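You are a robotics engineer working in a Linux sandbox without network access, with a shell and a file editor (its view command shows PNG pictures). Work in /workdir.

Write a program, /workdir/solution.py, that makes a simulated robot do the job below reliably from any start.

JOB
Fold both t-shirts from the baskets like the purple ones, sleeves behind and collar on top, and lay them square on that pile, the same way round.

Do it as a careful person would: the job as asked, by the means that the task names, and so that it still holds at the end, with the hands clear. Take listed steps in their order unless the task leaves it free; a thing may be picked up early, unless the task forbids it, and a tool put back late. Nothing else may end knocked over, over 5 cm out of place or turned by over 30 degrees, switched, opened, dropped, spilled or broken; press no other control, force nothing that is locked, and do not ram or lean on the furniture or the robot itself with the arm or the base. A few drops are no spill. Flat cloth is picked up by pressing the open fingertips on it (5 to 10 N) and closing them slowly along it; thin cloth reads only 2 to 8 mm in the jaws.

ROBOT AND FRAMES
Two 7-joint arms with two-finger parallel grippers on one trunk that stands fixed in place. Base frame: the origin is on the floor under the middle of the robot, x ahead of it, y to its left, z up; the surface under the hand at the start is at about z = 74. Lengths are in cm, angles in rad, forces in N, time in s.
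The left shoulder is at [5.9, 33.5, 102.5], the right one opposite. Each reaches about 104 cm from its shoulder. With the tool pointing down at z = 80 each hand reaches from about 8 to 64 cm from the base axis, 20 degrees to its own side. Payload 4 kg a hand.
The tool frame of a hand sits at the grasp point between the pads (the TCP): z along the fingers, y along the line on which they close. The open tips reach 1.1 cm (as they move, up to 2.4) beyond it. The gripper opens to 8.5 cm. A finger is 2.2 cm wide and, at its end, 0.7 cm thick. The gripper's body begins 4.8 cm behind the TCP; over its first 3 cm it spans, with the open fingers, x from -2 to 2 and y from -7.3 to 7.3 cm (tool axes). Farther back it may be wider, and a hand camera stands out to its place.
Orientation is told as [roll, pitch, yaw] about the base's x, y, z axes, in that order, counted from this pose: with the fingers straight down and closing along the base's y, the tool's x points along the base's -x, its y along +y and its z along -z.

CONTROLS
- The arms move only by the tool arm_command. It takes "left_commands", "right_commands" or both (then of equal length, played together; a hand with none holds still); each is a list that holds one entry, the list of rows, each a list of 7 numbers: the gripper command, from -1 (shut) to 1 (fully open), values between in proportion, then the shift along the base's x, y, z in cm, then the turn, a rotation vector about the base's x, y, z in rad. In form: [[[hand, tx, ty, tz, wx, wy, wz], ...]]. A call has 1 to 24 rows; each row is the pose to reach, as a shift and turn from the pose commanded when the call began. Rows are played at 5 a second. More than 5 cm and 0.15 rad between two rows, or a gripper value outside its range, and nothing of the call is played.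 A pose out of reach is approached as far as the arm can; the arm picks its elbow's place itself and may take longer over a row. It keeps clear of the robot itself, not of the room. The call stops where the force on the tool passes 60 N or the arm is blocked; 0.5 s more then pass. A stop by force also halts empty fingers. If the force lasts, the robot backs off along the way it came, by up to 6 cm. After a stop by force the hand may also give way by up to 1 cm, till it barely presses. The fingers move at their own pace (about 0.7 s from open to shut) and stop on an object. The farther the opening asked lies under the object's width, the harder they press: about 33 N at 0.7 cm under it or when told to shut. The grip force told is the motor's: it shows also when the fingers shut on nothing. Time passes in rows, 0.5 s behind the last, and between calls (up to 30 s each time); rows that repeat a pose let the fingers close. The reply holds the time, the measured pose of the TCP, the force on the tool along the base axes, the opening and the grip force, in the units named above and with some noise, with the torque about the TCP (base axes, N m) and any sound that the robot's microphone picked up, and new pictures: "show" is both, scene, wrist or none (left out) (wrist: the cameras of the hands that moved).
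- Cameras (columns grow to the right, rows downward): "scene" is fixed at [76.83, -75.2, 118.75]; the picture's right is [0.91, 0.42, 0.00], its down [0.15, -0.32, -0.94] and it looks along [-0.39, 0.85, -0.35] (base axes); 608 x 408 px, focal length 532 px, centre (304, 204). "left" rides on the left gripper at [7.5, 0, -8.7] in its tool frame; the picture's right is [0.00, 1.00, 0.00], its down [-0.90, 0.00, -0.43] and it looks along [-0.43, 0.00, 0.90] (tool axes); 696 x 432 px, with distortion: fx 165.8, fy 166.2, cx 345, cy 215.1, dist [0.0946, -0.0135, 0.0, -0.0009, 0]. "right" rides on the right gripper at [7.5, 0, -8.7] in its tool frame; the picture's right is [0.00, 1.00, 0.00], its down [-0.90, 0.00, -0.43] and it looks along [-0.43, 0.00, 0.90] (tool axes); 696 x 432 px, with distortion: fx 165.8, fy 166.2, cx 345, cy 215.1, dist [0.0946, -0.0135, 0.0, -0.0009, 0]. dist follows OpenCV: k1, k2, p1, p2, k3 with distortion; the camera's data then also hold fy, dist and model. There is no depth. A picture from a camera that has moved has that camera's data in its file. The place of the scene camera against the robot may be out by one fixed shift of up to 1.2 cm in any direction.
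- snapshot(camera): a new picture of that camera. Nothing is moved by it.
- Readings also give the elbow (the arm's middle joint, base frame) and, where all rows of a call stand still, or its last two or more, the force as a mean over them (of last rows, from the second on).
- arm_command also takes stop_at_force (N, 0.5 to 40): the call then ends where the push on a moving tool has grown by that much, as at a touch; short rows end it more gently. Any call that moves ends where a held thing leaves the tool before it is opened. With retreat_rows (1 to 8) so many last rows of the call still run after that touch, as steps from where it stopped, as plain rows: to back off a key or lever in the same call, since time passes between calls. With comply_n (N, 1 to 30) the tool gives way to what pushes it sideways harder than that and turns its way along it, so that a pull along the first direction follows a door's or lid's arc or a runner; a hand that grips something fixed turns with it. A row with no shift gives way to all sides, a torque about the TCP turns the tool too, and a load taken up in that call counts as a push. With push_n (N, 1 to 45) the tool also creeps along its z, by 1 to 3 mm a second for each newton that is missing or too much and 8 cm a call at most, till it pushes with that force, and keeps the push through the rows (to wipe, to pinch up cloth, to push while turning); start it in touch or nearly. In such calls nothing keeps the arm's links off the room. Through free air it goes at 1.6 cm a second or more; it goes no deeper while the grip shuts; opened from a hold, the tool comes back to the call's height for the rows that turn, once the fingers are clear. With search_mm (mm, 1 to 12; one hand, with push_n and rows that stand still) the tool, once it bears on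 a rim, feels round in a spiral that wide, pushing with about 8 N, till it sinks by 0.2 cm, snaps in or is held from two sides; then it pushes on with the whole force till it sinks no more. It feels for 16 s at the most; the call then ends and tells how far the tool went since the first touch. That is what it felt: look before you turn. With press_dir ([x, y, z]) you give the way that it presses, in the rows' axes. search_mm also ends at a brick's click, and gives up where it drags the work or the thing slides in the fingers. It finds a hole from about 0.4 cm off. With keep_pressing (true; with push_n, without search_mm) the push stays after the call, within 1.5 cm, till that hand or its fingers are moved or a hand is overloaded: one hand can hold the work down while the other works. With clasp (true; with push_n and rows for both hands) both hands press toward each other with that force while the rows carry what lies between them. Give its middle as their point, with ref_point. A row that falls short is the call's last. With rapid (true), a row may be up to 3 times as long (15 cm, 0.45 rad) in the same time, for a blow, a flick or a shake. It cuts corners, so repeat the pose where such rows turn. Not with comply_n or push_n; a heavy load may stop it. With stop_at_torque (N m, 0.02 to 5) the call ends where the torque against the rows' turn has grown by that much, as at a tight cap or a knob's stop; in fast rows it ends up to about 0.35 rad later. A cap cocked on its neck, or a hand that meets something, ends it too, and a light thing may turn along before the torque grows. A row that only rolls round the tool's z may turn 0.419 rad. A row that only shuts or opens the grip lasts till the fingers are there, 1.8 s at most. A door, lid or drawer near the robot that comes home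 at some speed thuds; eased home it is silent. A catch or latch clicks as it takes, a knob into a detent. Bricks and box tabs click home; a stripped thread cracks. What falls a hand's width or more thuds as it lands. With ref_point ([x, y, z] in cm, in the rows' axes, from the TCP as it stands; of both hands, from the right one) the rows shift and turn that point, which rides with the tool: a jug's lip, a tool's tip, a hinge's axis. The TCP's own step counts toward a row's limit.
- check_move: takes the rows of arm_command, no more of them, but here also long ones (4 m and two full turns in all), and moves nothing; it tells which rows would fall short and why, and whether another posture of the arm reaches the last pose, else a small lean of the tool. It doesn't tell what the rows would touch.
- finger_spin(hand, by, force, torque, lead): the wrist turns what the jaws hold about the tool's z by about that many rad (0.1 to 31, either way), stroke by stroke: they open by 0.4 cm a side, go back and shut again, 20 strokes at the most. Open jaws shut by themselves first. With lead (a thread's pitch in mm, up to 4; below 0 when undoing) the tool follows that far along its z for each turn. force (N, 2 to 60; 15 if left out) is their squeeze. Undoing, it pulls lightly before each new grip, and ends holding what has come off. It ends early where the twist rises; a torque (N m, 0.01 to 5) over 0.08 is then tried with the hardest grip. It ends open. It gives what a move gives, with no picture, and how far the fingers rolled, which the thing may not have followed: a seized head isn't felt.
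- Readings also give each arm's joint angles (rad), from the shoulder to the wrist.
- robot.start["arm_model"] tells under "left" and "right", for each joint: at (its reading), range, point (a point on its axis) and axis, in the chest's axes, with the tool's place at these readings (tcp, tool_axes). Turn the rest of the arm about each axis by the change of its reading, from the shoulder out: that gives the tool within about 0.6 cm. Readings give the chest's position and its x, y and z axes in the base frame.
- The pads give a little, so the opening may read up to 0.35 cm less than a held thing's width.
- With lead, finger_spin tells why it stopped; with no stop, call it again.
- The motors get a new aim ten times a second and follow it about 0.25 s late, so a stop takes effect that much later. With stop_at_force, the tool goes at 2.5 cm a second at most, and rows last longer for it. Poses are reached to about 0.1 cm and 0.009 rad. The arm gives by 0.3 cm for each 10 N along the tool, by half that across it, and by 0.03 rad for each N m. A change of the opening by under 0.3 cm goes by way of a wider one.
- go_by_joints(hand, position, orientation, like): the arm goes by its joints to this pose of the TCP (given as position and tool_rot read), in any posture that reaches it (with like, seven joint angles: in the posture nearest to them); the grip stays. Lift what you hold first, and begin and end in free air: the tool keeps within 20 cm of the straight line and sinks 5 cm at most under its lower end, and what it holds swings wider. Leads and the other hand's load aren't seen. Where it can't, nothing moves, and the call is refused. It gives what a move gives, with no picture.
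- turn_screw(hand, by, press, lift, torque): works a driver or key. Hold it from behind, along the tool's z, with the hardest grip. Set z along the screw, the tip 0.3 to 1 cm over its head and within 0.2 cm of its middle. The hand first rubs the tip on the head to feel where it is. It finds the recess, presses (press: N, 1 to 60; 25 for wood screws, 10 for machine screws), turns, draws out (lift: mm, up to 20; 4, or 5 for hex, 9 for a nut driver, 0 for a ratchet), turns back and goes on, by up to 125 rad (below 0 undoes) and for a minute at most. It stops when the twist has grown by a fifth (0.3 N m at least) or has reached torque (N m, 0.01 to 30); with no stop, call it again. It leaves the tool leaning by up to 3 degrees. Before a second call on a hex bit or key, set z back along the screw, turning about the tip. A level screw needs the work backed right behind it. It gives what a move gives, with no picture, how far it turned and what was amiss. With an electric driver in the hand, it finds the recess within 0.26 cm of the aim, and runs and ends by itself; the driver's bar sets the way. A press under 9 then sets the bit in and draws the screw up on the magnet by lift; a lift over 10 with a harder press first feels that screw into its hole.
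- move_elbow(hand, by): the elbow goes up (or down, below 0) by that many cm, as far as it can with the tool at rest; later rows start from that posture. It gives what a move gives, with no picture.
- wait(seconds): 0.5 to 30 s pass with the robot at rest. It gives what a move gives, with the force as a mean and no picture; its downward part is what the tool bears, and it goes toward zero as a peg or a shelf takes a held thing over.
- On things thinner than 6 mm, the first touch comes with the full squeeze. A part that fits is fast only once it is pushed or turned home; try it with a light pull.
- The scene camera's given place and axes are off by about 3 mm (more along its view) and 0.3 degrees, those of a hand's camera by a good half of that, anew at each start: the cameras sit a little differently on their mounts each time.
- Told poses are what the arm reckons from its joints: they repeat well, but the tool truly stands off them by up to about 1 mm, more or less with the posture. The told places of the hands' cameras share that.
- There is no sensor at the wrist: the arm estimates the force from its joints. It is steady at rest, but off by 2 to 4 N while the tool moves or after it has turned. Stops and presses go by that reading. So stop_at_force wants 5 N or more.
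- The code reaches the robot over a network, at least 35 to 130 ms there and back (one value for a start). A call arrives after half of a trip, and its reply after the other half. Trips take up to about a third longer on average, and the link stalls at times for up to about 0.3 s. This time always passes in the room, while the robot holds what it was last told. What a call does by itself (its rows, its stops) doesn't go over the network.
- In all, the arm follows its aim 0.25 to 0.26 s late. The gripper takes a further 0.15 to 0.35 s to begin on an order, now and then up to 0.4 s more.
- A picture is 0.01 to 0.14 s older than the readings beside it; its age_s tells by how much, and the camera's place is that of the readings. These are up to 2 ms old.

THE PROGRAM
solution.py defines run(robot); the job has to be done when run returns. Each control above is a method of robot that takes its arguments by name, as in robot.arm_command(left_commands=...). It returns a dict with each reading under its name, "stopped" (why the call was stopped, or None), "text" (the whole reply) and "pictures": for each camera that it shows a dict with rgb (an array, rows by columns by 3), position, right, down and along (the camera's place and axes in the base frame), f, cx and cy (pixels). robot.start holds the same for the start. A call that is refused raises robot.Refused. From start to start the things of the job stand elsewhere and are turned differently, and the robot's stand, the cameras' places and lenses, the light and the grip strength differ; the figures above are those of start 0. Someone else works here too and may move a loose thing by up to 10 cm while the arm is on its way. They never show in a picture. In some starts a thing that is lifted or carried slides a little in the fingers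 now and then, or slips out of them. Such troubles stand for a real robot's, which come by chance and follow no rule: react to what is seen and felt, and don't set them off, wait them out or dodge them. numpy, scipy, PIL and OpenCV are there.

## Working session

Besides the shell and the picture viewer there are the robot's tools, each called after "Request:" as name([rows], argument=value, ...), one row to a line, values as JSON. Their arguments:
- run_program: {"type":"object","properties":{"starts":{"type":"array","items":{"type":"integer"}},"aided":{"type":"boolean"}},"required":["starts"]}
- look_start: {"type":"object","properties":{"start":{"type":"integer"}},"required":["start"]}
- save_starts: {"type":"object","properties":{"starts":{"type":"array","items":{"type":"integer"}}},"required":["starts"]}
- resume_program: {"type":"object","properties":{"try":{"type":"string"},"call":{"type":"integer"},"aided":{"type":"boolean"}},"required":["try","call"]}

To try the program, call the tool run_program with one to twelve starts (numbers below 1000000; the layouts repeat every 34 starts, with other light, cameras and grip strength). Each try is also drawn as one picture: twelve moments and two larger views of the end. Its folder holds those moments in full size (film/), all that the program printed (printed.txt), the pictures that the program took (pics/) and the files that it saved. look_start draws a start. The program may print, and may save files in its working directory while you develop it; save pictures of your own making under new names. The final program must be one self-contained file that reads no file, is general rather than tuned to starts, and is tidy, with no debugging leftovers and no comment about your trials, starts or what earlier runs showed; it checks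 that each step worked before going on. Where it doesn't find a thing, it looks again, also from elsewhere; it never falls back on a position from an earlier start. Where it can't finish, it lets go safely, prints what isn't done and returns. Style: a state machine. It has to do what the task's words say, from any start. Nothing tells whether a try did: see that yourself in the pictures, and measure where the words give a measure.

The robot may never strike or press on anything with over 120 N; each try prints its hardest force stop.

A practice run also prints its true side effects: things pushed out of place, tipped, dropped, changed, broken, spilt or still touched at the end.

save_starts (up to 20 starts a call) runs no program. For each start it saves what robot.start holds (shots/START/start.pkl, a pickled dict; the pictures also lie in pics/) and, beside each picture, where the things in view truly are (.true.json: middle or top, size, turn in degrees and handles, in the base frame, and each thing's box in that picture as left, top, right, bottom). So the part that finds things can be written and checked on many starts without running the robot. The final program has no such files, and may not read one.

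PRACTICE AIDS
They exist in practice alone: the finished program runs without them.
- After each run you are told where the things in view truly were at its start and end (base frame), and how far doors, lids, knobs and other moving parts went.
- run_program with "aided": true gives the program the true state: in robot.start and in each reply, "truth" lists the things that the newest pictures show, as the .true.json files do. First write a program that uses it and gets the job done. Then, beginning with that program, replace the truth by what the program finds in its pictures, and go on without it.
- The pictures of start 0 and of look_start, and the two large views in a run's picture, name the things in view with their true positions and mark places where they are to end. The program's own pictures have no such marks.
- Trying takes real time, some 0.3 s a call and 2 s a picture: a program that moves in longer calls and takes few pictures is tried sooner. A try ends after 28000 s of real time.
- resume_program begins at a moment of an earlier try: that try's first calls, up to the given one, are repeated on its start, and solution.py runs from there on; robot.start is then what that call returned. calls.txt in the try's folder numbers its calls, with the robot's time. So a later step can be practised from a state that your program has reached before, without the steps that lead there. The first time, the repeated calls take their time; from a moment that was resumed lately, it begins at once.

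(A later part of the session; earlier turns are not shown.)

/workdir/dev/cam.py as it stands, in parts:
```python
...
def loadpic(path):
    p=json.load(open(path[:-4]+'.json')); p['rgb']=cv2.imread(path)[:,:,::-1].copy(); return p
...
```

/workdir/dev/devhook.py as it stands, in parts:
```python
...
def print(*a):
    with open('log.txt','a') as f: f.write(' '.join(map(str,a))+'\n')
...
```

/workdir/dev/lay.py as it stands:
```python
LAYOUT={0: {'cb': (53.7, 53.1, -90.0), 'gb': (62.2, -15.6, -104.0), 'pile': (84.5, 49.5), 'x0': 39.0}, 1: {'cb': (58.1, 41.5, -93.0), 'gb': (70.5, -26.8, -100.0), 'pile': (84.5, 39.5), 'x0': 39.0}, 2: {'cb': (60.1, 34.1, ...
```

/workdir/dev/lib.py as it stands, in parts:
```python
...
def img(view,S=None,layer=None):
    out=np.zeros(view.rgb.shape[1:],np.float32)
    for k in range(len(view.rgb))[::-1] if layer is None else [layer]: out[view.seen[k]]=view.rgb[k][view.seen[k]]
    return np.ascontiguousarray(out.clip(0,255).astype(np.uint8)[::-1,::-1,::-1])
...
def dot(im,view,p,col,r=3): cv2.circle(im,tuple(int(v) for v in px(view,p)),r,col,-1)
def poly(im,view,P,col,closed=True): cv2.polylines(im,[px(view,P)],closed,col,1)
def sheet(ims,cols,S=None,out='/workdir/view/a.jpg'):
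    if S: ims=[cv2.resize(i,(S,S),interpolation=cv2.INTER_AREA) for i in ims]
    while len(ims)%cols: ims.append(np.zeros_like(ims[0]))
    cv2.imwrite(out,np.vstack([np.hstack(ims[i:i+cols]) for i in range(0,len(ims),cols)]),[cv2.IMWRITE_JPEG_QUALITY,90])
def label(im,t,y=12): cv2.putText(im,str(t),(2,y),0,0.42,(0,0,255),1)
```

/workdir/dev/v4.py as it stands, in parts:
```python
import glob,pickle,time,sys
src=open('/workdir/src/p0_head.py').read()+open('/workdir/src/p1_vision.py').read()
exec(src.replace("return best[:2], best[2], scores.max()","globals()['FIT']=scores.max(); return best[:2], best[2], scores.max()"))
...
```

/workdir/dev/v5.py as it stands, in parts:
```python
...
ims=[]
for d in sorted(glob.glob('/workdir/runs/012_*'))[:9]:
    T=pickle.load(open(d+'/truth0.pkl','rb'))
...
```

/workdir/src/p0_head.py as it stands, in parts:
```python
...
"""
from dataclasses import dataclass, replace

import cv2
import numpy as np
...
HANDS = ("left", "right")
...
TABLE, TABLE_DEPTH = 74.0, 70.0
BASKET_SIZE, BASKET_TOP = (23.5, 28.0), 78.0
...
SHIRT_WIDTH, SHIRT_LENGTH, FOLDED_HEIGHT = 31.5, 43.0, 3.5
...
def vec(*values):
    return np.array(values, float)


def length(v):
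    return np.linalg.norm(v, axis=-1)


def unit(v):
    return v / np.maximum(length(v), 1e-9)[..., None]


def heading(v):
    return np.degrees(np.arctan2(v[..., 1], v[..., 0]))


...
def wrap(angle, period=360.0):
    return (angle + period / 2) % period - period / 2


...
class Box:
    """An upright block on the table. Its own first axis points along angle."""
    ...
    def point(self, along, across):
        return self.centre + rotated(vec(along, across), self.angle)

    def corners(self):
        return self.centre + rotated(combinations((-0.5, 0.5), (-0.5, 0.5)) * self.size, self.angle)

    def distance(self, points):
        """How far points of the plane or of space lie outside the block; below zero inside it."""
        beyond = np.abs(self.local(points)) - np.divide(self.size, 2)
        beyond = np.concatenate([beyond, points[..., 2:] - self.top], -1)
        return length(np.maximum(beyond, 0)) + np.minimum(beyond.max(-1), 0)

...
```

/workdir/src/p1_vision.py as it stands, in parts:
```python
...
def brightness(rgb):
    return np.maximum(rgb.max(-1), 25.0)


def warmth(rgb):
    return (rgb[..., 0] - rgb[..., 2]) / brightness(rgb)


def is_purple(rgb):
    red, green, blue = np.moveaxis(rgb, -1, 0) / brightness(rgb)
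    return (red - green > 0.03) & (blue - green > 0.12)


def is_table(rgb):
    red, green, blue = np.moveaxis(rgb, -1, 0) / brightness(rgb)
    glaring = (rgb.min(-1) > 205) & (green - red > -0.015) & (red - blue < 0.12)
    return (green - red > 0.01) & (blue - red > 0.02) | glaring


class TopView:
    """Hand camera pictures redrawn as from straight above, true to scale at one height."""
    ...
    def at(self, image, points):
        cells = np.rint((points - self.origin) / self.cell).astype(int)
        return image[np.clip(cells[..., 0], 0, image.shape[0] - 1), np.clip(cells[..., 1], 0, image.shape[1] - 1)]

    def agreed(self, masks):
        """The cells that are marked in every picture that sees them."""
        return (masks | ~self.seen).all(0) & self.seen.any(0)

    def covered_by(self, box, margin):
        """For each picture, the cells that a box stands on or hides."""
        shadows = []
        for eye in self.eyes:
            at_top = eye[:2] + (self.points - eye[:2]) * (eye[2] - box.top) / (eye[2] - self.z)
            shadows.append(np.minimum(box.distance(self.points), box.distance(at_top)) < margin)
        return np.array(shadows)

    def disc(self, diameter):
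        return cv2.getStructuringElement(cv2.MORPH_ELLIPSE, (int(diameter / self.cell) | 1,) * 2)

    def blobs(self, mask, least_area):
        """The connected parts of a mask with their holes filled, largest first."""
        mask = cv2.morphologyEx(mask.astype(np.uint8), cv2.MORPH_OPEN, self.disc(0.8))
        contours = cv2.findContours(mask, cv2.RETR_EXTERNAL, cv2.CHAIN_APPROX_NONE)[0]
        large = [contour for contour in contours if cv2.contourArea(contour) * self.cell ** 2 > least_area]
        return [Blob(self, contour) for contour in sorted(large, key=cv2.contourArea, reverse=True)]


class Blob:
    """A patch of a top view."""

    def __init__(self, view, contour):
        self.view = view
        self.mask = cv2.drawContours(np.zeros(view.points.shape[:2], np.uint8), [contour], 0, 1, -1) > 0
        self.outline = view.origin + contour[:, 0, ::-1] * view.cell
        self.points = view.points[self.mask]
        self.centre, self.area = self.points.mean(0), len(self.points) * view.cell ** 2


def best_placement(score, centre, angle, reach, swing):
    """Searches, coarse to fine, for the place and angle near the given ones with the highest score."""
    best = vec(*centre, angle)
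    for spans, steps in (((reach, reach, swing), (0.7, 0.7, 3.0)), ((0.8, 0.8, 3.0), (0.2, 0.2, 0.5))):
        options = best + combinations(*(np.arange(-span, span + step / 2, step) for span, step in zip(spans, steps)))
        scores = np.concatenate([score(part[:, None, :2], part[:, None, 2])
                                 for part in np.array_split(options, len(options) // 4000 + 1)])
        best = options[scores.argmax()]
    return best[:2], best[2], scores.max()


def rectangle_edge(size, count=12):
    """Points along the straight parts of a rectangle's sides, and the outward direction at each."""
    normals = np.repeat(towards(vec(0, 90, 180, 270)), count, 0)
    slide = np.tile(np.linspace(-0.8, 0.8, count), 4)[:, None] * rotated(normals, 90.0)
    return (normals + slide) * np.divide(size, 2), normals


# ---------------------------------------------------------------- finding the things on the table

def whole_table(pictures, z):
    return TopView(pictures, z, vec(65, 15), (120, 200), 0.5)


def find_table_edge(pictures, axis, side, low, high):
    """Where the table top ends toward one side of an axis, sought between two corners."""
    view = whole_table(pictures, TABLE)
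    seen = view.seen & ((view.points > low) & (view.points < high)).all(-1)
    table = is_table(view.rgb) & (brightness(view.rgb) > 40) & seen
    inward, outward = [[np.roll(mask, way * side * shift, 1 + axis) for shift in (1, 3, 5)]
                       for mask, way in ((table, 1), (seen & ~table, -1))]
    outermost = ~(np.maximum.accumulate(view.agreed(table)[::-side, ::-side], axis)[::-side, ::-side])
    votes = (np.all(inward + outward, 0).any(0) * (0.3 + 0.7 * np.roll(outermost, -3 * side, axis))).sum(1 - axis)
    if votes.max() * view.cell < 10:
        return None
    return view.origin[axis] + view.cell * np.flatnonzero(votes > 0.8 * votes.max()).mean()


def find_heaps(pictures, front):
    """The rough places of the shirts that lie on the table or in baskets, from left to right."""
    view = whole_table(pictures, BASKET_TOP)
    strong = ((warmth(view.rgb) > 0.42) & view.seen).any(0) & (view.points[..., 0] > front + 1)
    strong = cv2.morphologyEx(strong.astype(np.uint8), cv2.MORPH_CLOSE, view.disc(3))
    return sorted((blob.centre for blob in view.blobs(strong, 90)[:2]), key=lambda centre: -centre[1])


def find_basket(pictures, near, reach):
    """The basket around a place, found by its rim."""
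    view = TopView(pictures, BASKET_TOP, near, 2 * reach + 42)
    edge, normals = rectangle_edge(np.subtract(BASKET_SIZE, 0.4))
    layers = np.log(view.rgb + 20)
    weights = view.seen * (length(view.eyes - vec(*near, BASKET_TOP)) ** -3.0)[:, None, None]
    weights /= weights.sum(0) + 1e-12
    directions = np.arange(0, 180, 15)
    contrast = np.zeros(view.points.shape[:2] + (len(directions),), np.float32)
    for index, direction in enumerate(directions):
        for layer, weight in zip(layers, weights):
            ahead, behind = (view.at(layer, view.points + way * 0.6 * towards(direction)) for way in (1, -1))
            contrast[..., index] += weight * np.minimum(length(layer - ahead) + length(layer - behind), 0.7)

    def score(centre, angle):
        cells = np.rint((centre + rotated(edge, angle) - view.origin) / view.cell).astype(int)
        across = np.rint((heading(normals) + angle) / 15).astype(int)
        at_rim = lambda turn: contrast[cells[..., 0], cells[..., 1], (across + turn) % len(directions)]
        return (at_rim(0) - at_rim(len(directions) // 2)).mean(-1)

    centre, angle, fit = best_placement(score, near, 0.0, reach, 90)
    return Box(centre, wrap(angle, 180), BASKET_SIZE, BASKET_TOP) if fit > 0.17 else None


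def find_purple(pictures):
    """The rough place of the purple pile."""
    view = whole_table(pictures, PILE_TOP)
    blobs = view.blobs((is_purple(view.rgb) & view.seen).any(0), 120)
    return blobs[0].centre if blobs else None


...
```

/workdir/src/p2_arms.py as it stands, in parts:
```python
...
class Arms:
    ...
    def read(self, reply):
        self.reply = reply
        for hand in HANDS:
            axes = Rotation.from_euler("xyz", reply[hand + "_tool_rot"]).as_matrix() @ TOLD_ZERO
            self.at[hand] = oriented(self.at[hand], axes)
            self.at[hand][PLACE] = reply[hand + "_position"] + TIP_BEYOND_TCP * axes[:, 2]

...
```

View /workdir/view/a.jpg

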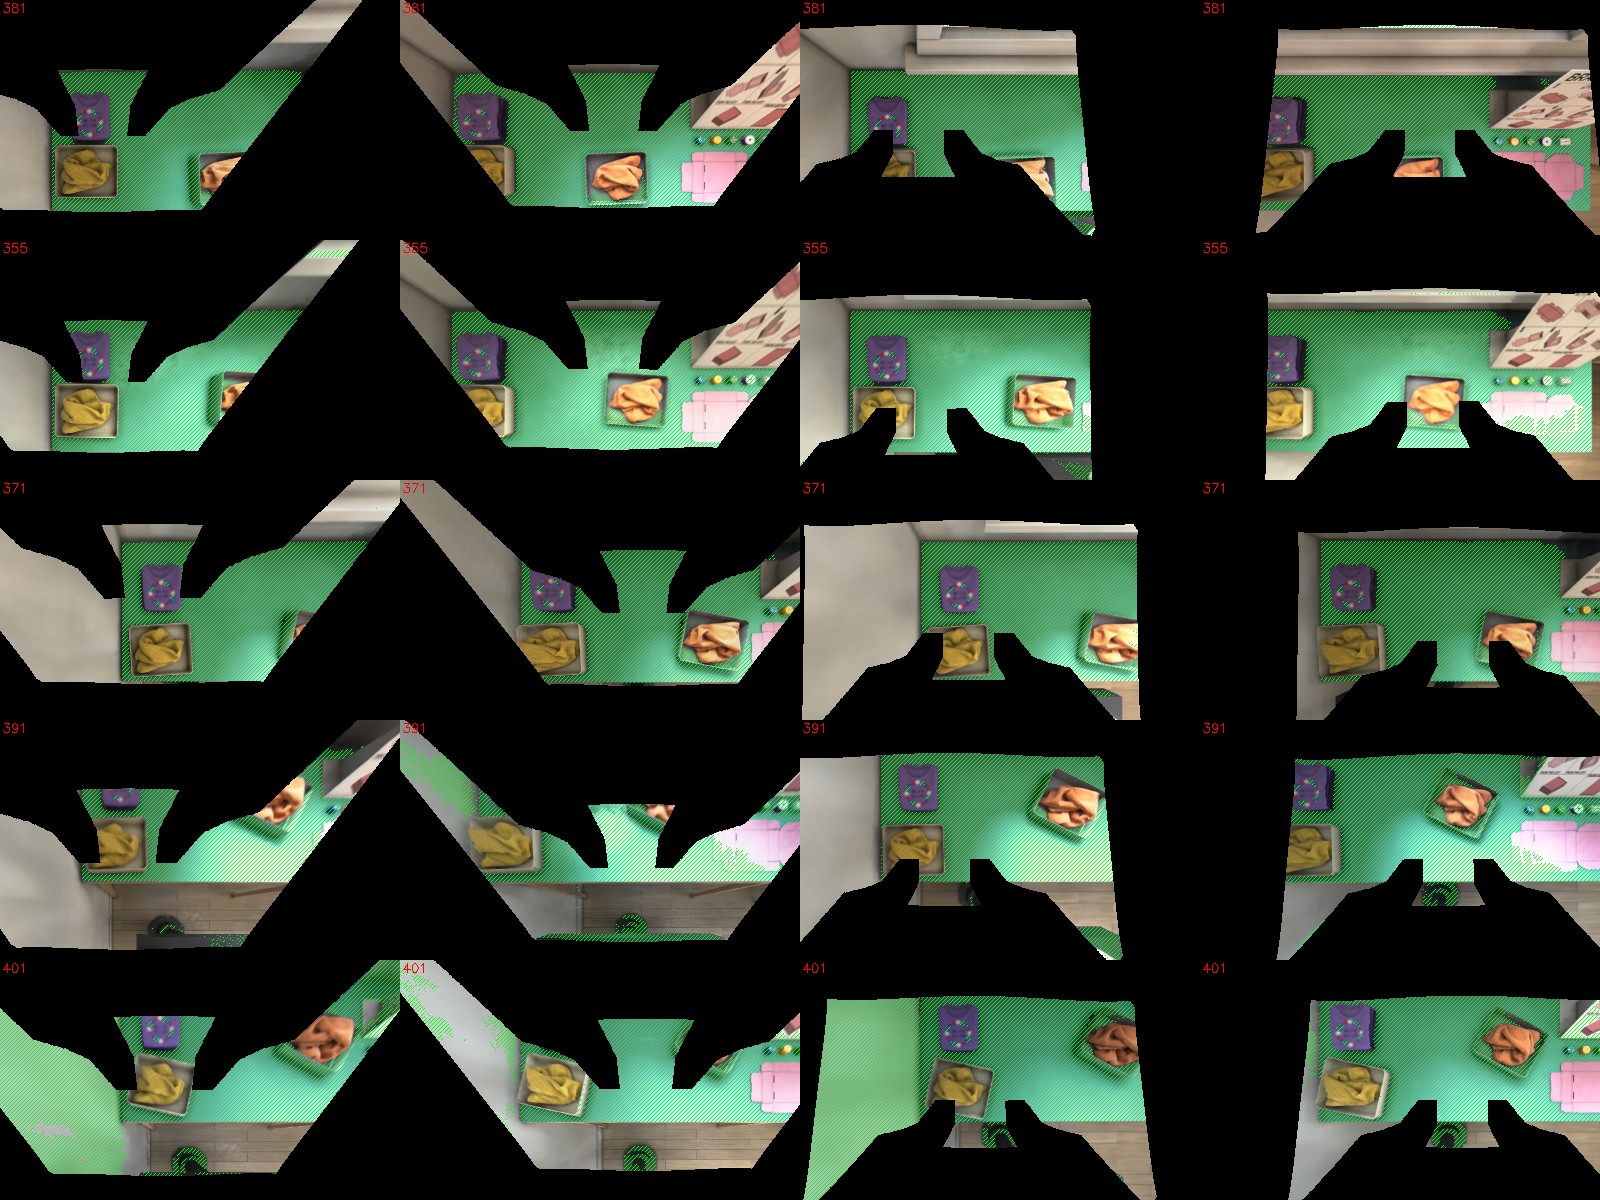

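```bash
cd /workdir/dev; python3 - <<'E'
p='/workdir/src/p1_vision.py'; s=open(p).read()
a=s.index('def find_table_edge'); b=s.index('def find_basket')
s=s[:a]+'''def find_table_edge(pictures, axis, side, low, high):
    """Where the table top ends toward one side of an axis, sought between two corners."""
    view = whole_table(pictures, TABLE)
    seen, table, warm = view.seen, is_table(view.rgb), warmth(view.rgb)
    edge = ((view.points > low) & (view.points < high)).all(-1)
    for cells in (1, 3):
        inner, outer = (lambda image, way=way: np.roll(image, way * side * cells, 1 + axis) for way in (1, -1))
        edge = edge & inner(seen & table) & outer(seen) & (outer(warm) - inner(warm) > 0.1)
    votes = edge.any(0).sum(1 - axis)
    if votes.max() * view.cell < 10:
        return None
    return view.origin[axis] + view.cell * np.median(np.flatnonzero(votes > 0.8 * votes.max()))


def find_heaps(pictures):
    """The rough places of the shirts in their baskets, from left to right."""
    view = whole_table(pictures, BASKET_TOP)
    strong = ((warmth(view.rgb) > 0.45) & view.seen).any(0)
    strong = cv2.morphologyEx(strong.astype(np.uint8), cv2.MORPH_OPEN, view.disc(2))
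    strong = cv2.morphologyEx(strong, cv2.MORPH_CLOSE, view.disc(3))
    return sorted((blob.centre for blob in view.blobs(strong, 90)[:2]), key=lambda centre: -centre[1])


'''+s[b:]
open(p,'w').write(s)
E
cat > v6.py <<'E'
from lib import *
out=[]
for n in range(36):
    P=[loadpic(f'/workdir/shots/{n}/pics/000_{h}.png') for h in HANDS]; L=LAYOUT[n%34]
    H=find_heaps(P); x0=find_table_edge(P,0,-1,(0,-80),(min(h[0] for h in H)-8,110)) if H else None
    print(n,x0 and round(x0-L['x0'],1),[np.round(h-L[k][:2]).tolist() for h,k in zip(H,('cb','gb'))],end=' | ')
print()
for d in sorted(glob.glob('/workdir/runs/01[24]_*')):
    n=int(d.split('start')[1]); L=LAYOUT[n%34]; fs=sorted(glob.glob(d+'/pics/*t.png'))[:4]; P=[loadpic(f) for f in fs]
    H=find_heaps(P[2:]); x0=find_table_edge(P,0,-1,(0,-80),(L['cb'][0]-10,110)); pp=find_purple(P[2:])
    w=pp is not None and find_table_edge(P,1,1,(L['x0']+3,pp[1]+11),(L['x0']+70,pp[1]+45))
    print(n,L['x0'],x0 and round(x0-L['x0'],1),w and round(w-L['pile'][1],1),[np.round(h-L[k][:2]).tolist() for h,k in zip(H,('cb','gb'))],[np.round(h-L[k][:2]).tolist() for h,k in zip(find_heaps(P[:2]),('cb','gb'))])
E
python3 v6.py
```

```text
0 -0.2 [[-1.0, 1.0], [-0.0, 3.0]] | 1 0.0 [[-0.0, 0.0], [-2.0, 2.0]] | 2 -0.2 [[-1.0, -0.0], [-3.0, 2.0]] | 3 0.2 [[-1.0, 0.0], [-3.0, 1.0]] | 4 -0.2 [[0.0, 0.0], [-1.0, 3.0]] | 5 -0.2 [[-1.0, -0.0], [-2.0, 2.0]] | 6 0.2 [[-2.0, -1.0], [-3.0, 1.0]] | 7 0.8 [[0.0, -1.0], [0.0, 1.0]] | 8 0.2 [[-1.0, -0.0], [-3.0, 0.0]] | 9 -0.2 [[-1.0, 0.0], [-1.0, 1.0]] | 10 0.0 [[-2.0, 0.0], [-1.0, 1.0]] | 11 0.0 [[-1.0, 0.0], [-0.0, 1.0]] | 12 -0.2 [[-0.0, 0.0], [-3.0, 2.0]] | 13 0.2 [[-1.0, 0.0], [-1.0, 1.0]] | 14 0.2 [[-1.0, -1.0], [-2.0, 2.0]] | 15 -0.5 [[-0.0, -1.0], [-1.0, 1.0]] | 16 -0.2 [[-1.0, 0.0], [-1.0, 4.0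]] | 17 0.0 [[-1.0, -0.0], [-1.0, 3.0]] | 18 0.2 [[-1.0, 1.0], [-1.0, -2.0]] | 19 0.2 [[-2.0, -0.0], [-0.0, -1.0]] | 20 0.2 [[-1.0, 0.0], [-0.0, 1.0]] | 21 0.2 [[-1.0, 0.0], [-2.0, -0.0]] | 22 -0.2 [[-0.0, 0.0], [-3.0, 3.0]] | 23 -0.2 [[-0.0, 0.0], [-1.0, 4.0]] | 24 0.2 [[-1.0, -0.0], [-3.0, 2.0]] | 25 0.0 [[-1.0, 1.0], [0.0, -0.0]] | 26 -0.2 [[-2.0, -1.0], [-2.0, 2.0]] | 27 0.2 [[-0.0, 0.0], [-1.0, -1.0]] | 28 -0.2 [[-1.0, 1.0], [-3.0, 3.0]] | 29 0.0 [[-1.0, 0.0], [-1.0, 0.0]] | 30 0.2 [[-0.0, 0.0], [-1.0, 0.0]] | 31 -0.8 [[-1.0, 1.0], [-2.0, 2.0]] | 32 0.2 [[-1.0, 0.0], [-1.0, -0.0]] | 33 -0.2 [[-0.0, 1.0], [0.0, 1.0]] | 34 0.2 [[-1.0, 0.0]] | 35 -0.2 [[-1.0, 1.0], [-2.0, 1.0]] | 
345 34.0 0.0 20.0 [[-0.0, 0.0], [-1.0, 1.0]] [[-1.0, 1.0], [-2.0, 2.0]]
355 19.0 -0.2 19.8 [[1.0, -1.0], [-0.0, -0.0]] [[-0.0, -1.0], [-1.0, 0.0]]
357 44.0 -0.2 19.5 [[-0.0, 0.0], [-1.0, 0.0]] [[-1.0, 1.0], [-1.0, 1.0]]
359 39.0 0.2 19.2 [[-1.0, -1.0], [-1.0, 0.0]] [[-2.0, -1.0], [-1.0, 1.0]]
360 39.0 0.0 19.8 [[-0.0, -0.0], [-0.0, 1.0]] [[-1.0, 1.0], [-1.0, 4.0]]
361 44.0 0.2 19.2 [[-0.0, 0.0], [-1.0, 1.0]] [[-1.0, 1.0], [-2.0, 1.0]]
362 24.0 -0.2 19.5 [[1.0, -0.0], [-1.0, 3.0]] [[-0.0, 0.0], [-2.0, 3.0]]
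364 34.0 0.0 19.2 [[-0.0, -0.0], [-2.0, 4.0]] [[-1.0, -0.0], [-3.0, 3.0]]
365 39.0 0.0 19.2 [[-0.0, -0.0], [-0.0, -0.0]] [[-1.0, 0.0], [0.0, 2.0]]
369 29.0 -0.2 19.5 [[0.0, 0.0], [-2.0, 3.0]] [[-1.0, 0.0], [-3.0, 1.0]]
371 24.0 0.0 19.2 [[0.0, 0.0], [1.0, 1.0]] [[-0.0, 0.0], [-2.0, 3.0]]
373 24.0 0.2 19.2 [[0.0, 0.0], [1.0, 1.0]] [[-0.0, 0.0], [0.0, -0.0]]
378 24.0 0.0 19.8 [[6.0, 4.0], [-2.0, 4.0]] [[0.0, 0.0], [-1.0, 1.0]]
381 19.0 0.8 19.5 [[2.0, -4.0], [7.0, -2.0]] [[0.0, -1.0], [0.0, -0.0]]
382 44.0 0.0 19.8 [[1.0, -1.0], [-1.0, 0.0]] [[-1.0, -0.0], [-2.0, 1.0]]
383 39.0 0.0 19.5 [[0.0, 0.0], [-1.0, -1.0]] [[-1.0, 0.0], [-1.0, -1.0]]
391 44.0 -0.2 -88.8 [[0.0, -0.0], [-1.0, 1.0]] [[-1.0, 0.0], [-4.0, -4.0]]
392 49.0 0.2 19.8 [[0.0, -1.0], [-1.0, 1.0]] [[-2.0, -1.0], [-3.0, 0.0]]
401 44.0 0.0 19.8 [[0.0, 0.0], [-1.0, 1.0]] [[-1.0, 0.0], [-1.0, -1.0]]
404 19.0 -0.2 19.8 [[0.0, 0.0], [-1.0, 0.0]] [[-0.0, -1.0], [-2.0, 1.0]]
```

```bash
cd /workdir/src; python3 - <<'E'
p='p1_vision.py'; s=open(p).read()
s=s.replace('''    blobs = view.blobs((is_purple(view.rgb) & view.seen).any(0), 120)''','''    deep = view.rgb[..., 2] - view.rgb[..., 1] > 0.24 * brightness(view.rgb)
    blobs = view.blobs((is_purple(view.rgb) & deep & view.seen).any(0), 120)''')
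s=s.replace('''def is_purple(rgb):''','''def hue(rgb):
    """From 0 for red to 1 for yellow."""
    return (rgb[..., 1] - rgb[..., 2]) / np.maximum(rgb[..., 0] - rgb[..., 2], 5.0)


def is_purple(rgb):''')
a=s.index('class Blob'); b=s.index('def best_placement')
s=s[:a]+'''class Blob:
    """A patch of a top view."""

    def __init__(self, view, contour):
        self.view = view
        self.mask = cv2.drawContours(np.zeros(view.points.shape[:2], np.uint8), [contour], 0, 1, -1) > 0
        self.outline = view.origin + contour[:, 0, ::-1] * view.cell
        self.points = view.points[self.mask]
        self.centre, self.area = self.points.mean(0), len(self.points) * view.cell ** 2

    def tips(self):
        """The corners and lobes of the outline."""
        disc = self.view.disc(7).astype(np.float32)
        share = self.view.at(cv2.filter2D(self.mask.astype(np.float32), -1, disc / disc.sum()), self.outline)
        tips = []
        for index in np.argsort(share)[:np.count_nonzero(share < 0.43)]:
            if all(length(self.outline[index] - tip) > 4.5 for tip in tips):
                tips.append(self.outline[index])
        return np.array(tips or [self.outline[share.argmin()]])

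    def outward(self, tip):
        return unit(tip - self.points[length(self.points - tip) < 6].mean(0))

    def extents(self, frame, axis, stations):
        """For stations along one axis of a frame: where the patch begins and ends along the other."""
        local = frame.local(self.points)
        slabs = np.abs(local[:, axis] - np.reshape(stations, (-1, 1))) < 0.5
        ends = [pick(np.where(slabs, local[:, 1 - axis], void), 1) for pick, void in ((np.min, np.inf), (np.max, -np.inf))]
        return np.where(slabs.any(1), ends, 0.0)

    def centred(self, frame, stations):
        """The frame set on the patch's middle line, as it runs at these stations along it."""
        slope, offset = np.polyfit(stations, self.extents(frame, 0, stations).mean(0), 1)
        return replace(frame, centre=frame.point(0, offset), angle=frame.angle + np.degrees(np.arctan(slope)))

    def rectangle(self, angle):
        """The rectangle that the patch fills, turned about as given."""
        box, spread = Box(self.centre, angle), np.linspace(-0.36, 0.36, 13)
        for _ in range(2):
            extent = np.ptp(box.local(self.points), axis=0)
            box = self.centred(box, spread * extent[0])
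            bounds = np.array([np.median(self.extents(box, axis, spread * extent[axis]), 1) for axis in (1, 0)])
            box = replace(box, centre=box.point(*bounds.mean(1)), size=tuple(np.ptp(bounds, axis=1)))
        return box

    def overhang(self, box):
        return box.distance(self.outline).max()

    def colours(self):
        return self.view.rgb[self.view.seen & self.mask]

    def shows_print(self):
        inner = cv2.erode(self.mask.astype(np.uint8), self.view.disc(2.5)) > 0
        beads = self.view.seen & inner & (warmth(self.view.rgb) < -0.1)
        return beads.any(0).sum() * self.view.cell ** 2 > 3.0


'''+s[b:]
s+='''

# ---------------------------------------------------------------- reading a shirt

def find_shirt(view, front, baskets):
    """The largest piece of warm-coloured cloth in a view, told from the baskets by their own colour."""
    warm = warmth(view.rgb)
    level = np.full(warm.shape, 0.15)
    for basket in baskets:
        inside = view.seen & (basket.distance(view.points) < -1)
        for layer, cover in enumerate(view.covered_by(basket, 1.5)):
            own = np.percentile(warm[layer][inside[layer]], 25) if inside[layer].sum() > 800 else 0.3
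            level[layer][cover] = max(own + 0.21, 0.15)
    cloth = view.agreed(warm > level) & (view.points[..., 0] > front + 0.5)
    blobs = view.blobs(cv2.morphologyEx(cloth.astype(np.uint8), cv2.MORPH_CLOSE, view.disc(1.0)), 120)
    return blobs[0] if blobs else None


def find_hem(shirt, front):
    """The hem, if it lies open: a box on its middle, as wide as it is, that points away from the collar."""
    best, least = None, 1.15
    down = np.arange(3, 16, 3)
    for left, right in permutations(shirt.tips(), 2):
        width = length(left - right)
        hem = Box((left + right) / 2, wrap(heading(left - right) - 90), (0.0, width))
        along = hem.local(shirt.outline)[:, 0]
        if not 25.5 < width < 35 or along.max() > 2.5 or along.min() > -22 or hem.centre[0] < front + 1.5:
            continue
        flank = width / 2 + (SHIRT_WIDTH - width) / 2 * down / down[-1]
        model = [hem.point(0, across) for across in np.linspace(-0.5, 0.5, 12) * width]
        model += [hem.point(-depth, side * across) for depth, across in zip(down, flank) for side in (-1, 1)]
        misfit = length(np.array(model)[:, None] - shirt.outline).min(1).mean() + 0.08 * abs(width - 30.5)
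        if misfit < least:
            best, least = hem, misfit
    return best


def flat_body(shirt, hem):
    """The rectangle of the shirt's body, from collar to hem, if the shirt lies flat."""
    stations = np.arange(-24.0, -2.0, 2.0)
    frame = shirt.centred(hem, stations)
    collar, bottom = shirt.extents(frame, 1, np.arange(-8.0, 8.1, 2.0))
    collar, bottom = collar.min(), np.median(bottom)
    sides = np.abs(shirt.extents(frame, 0, stations))
    shoulders = shirt.extents(frame, 0, [collar + 8, collar + 12]) * vec(-1, 1)[:, None]
    if abs(bottom - collar - SHIRT_LENGTH) > 2.2 or np.abs(sides - SHIRT_WIDTH / 2).max() > 1.8 or shoulders.min() < 13.5:
        return None
    return replace(frame, centre=frame.point((collar + bottom) / 2, 0), size=(bottom - collar, 2 * np.median(sides)))
'''
open(p,'w').write(s)
p='p0_head.py'; s=open(p).read()
s=s.replace("from dataclasses import dataclass, replace\n","from dataclasses import dataclass, replace\nfrom itertools import permutations\n")
open(p,'w').write(s)
E
cd ../dev; cat > v8.py <<'E'
from lib import *
ims=[]
for d in sorted(glob.glob('/workdir/runs/012_*')):
    n=int(d.split('start')[1]); L=LAYOUT[n%34]; B=[Box(vec(*L[k][:2]),L[k][2]+90,BASKET_SIZE,BASKET_TOP) for k in ('cb','gb')]
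    fs=sorted(glob.glob(d+'/pics/*left.png'))[2:7]
    for k in range(5):
        if k>=len(fs): ims.append(np.zeros((10,10,3),np.uint8)); continue
        P=[loadpic(fs[k]),loadpic(fs[k].replace('left','right'))]
        c=vec(max(L['cb'][0]-12,30)+20,(L['cb'][1]+L['gb'][1])/2)
        v=TopView(P,74.6,c,64); im=img(v); v.seen&=~v.covered_by(B[1],1.0)
        S=find_shirt(v,L['x0'],B[:1]); poly(im,v,S.outline,(255,0,255))
        for t in S.tips(): dot(im,v,t,(255,0,0))
        h=find_hem(S,L['x0']); t=f'{n} {S.area:.0f} p{int(S.shows_print())}'
        if h:
            poly(im,v,h.corners(),(0,0,255)); b=flat_body(S,h); t+=f' h{h.size[1]:.1f}'
            if b: poly(im,v,b.corners()[[0,1,3,2]],(0,255,0)); t+=f' {b.size[0]:.1f}x{b.size[1]:.1f}'
        if k==4:
            b=S.rectangle(0); poly(im,v,b.corners()[[0,1,3,2]],(0,255,0)); t+=f' {b.size[0]:.1f}x{b.size[1]:.1f} {S.overhang(b):.1f}'
        label(im,t); ims.append(im)
sheet(ims,10,190)
E
python3 v8.py
```

```text
(no output)
```

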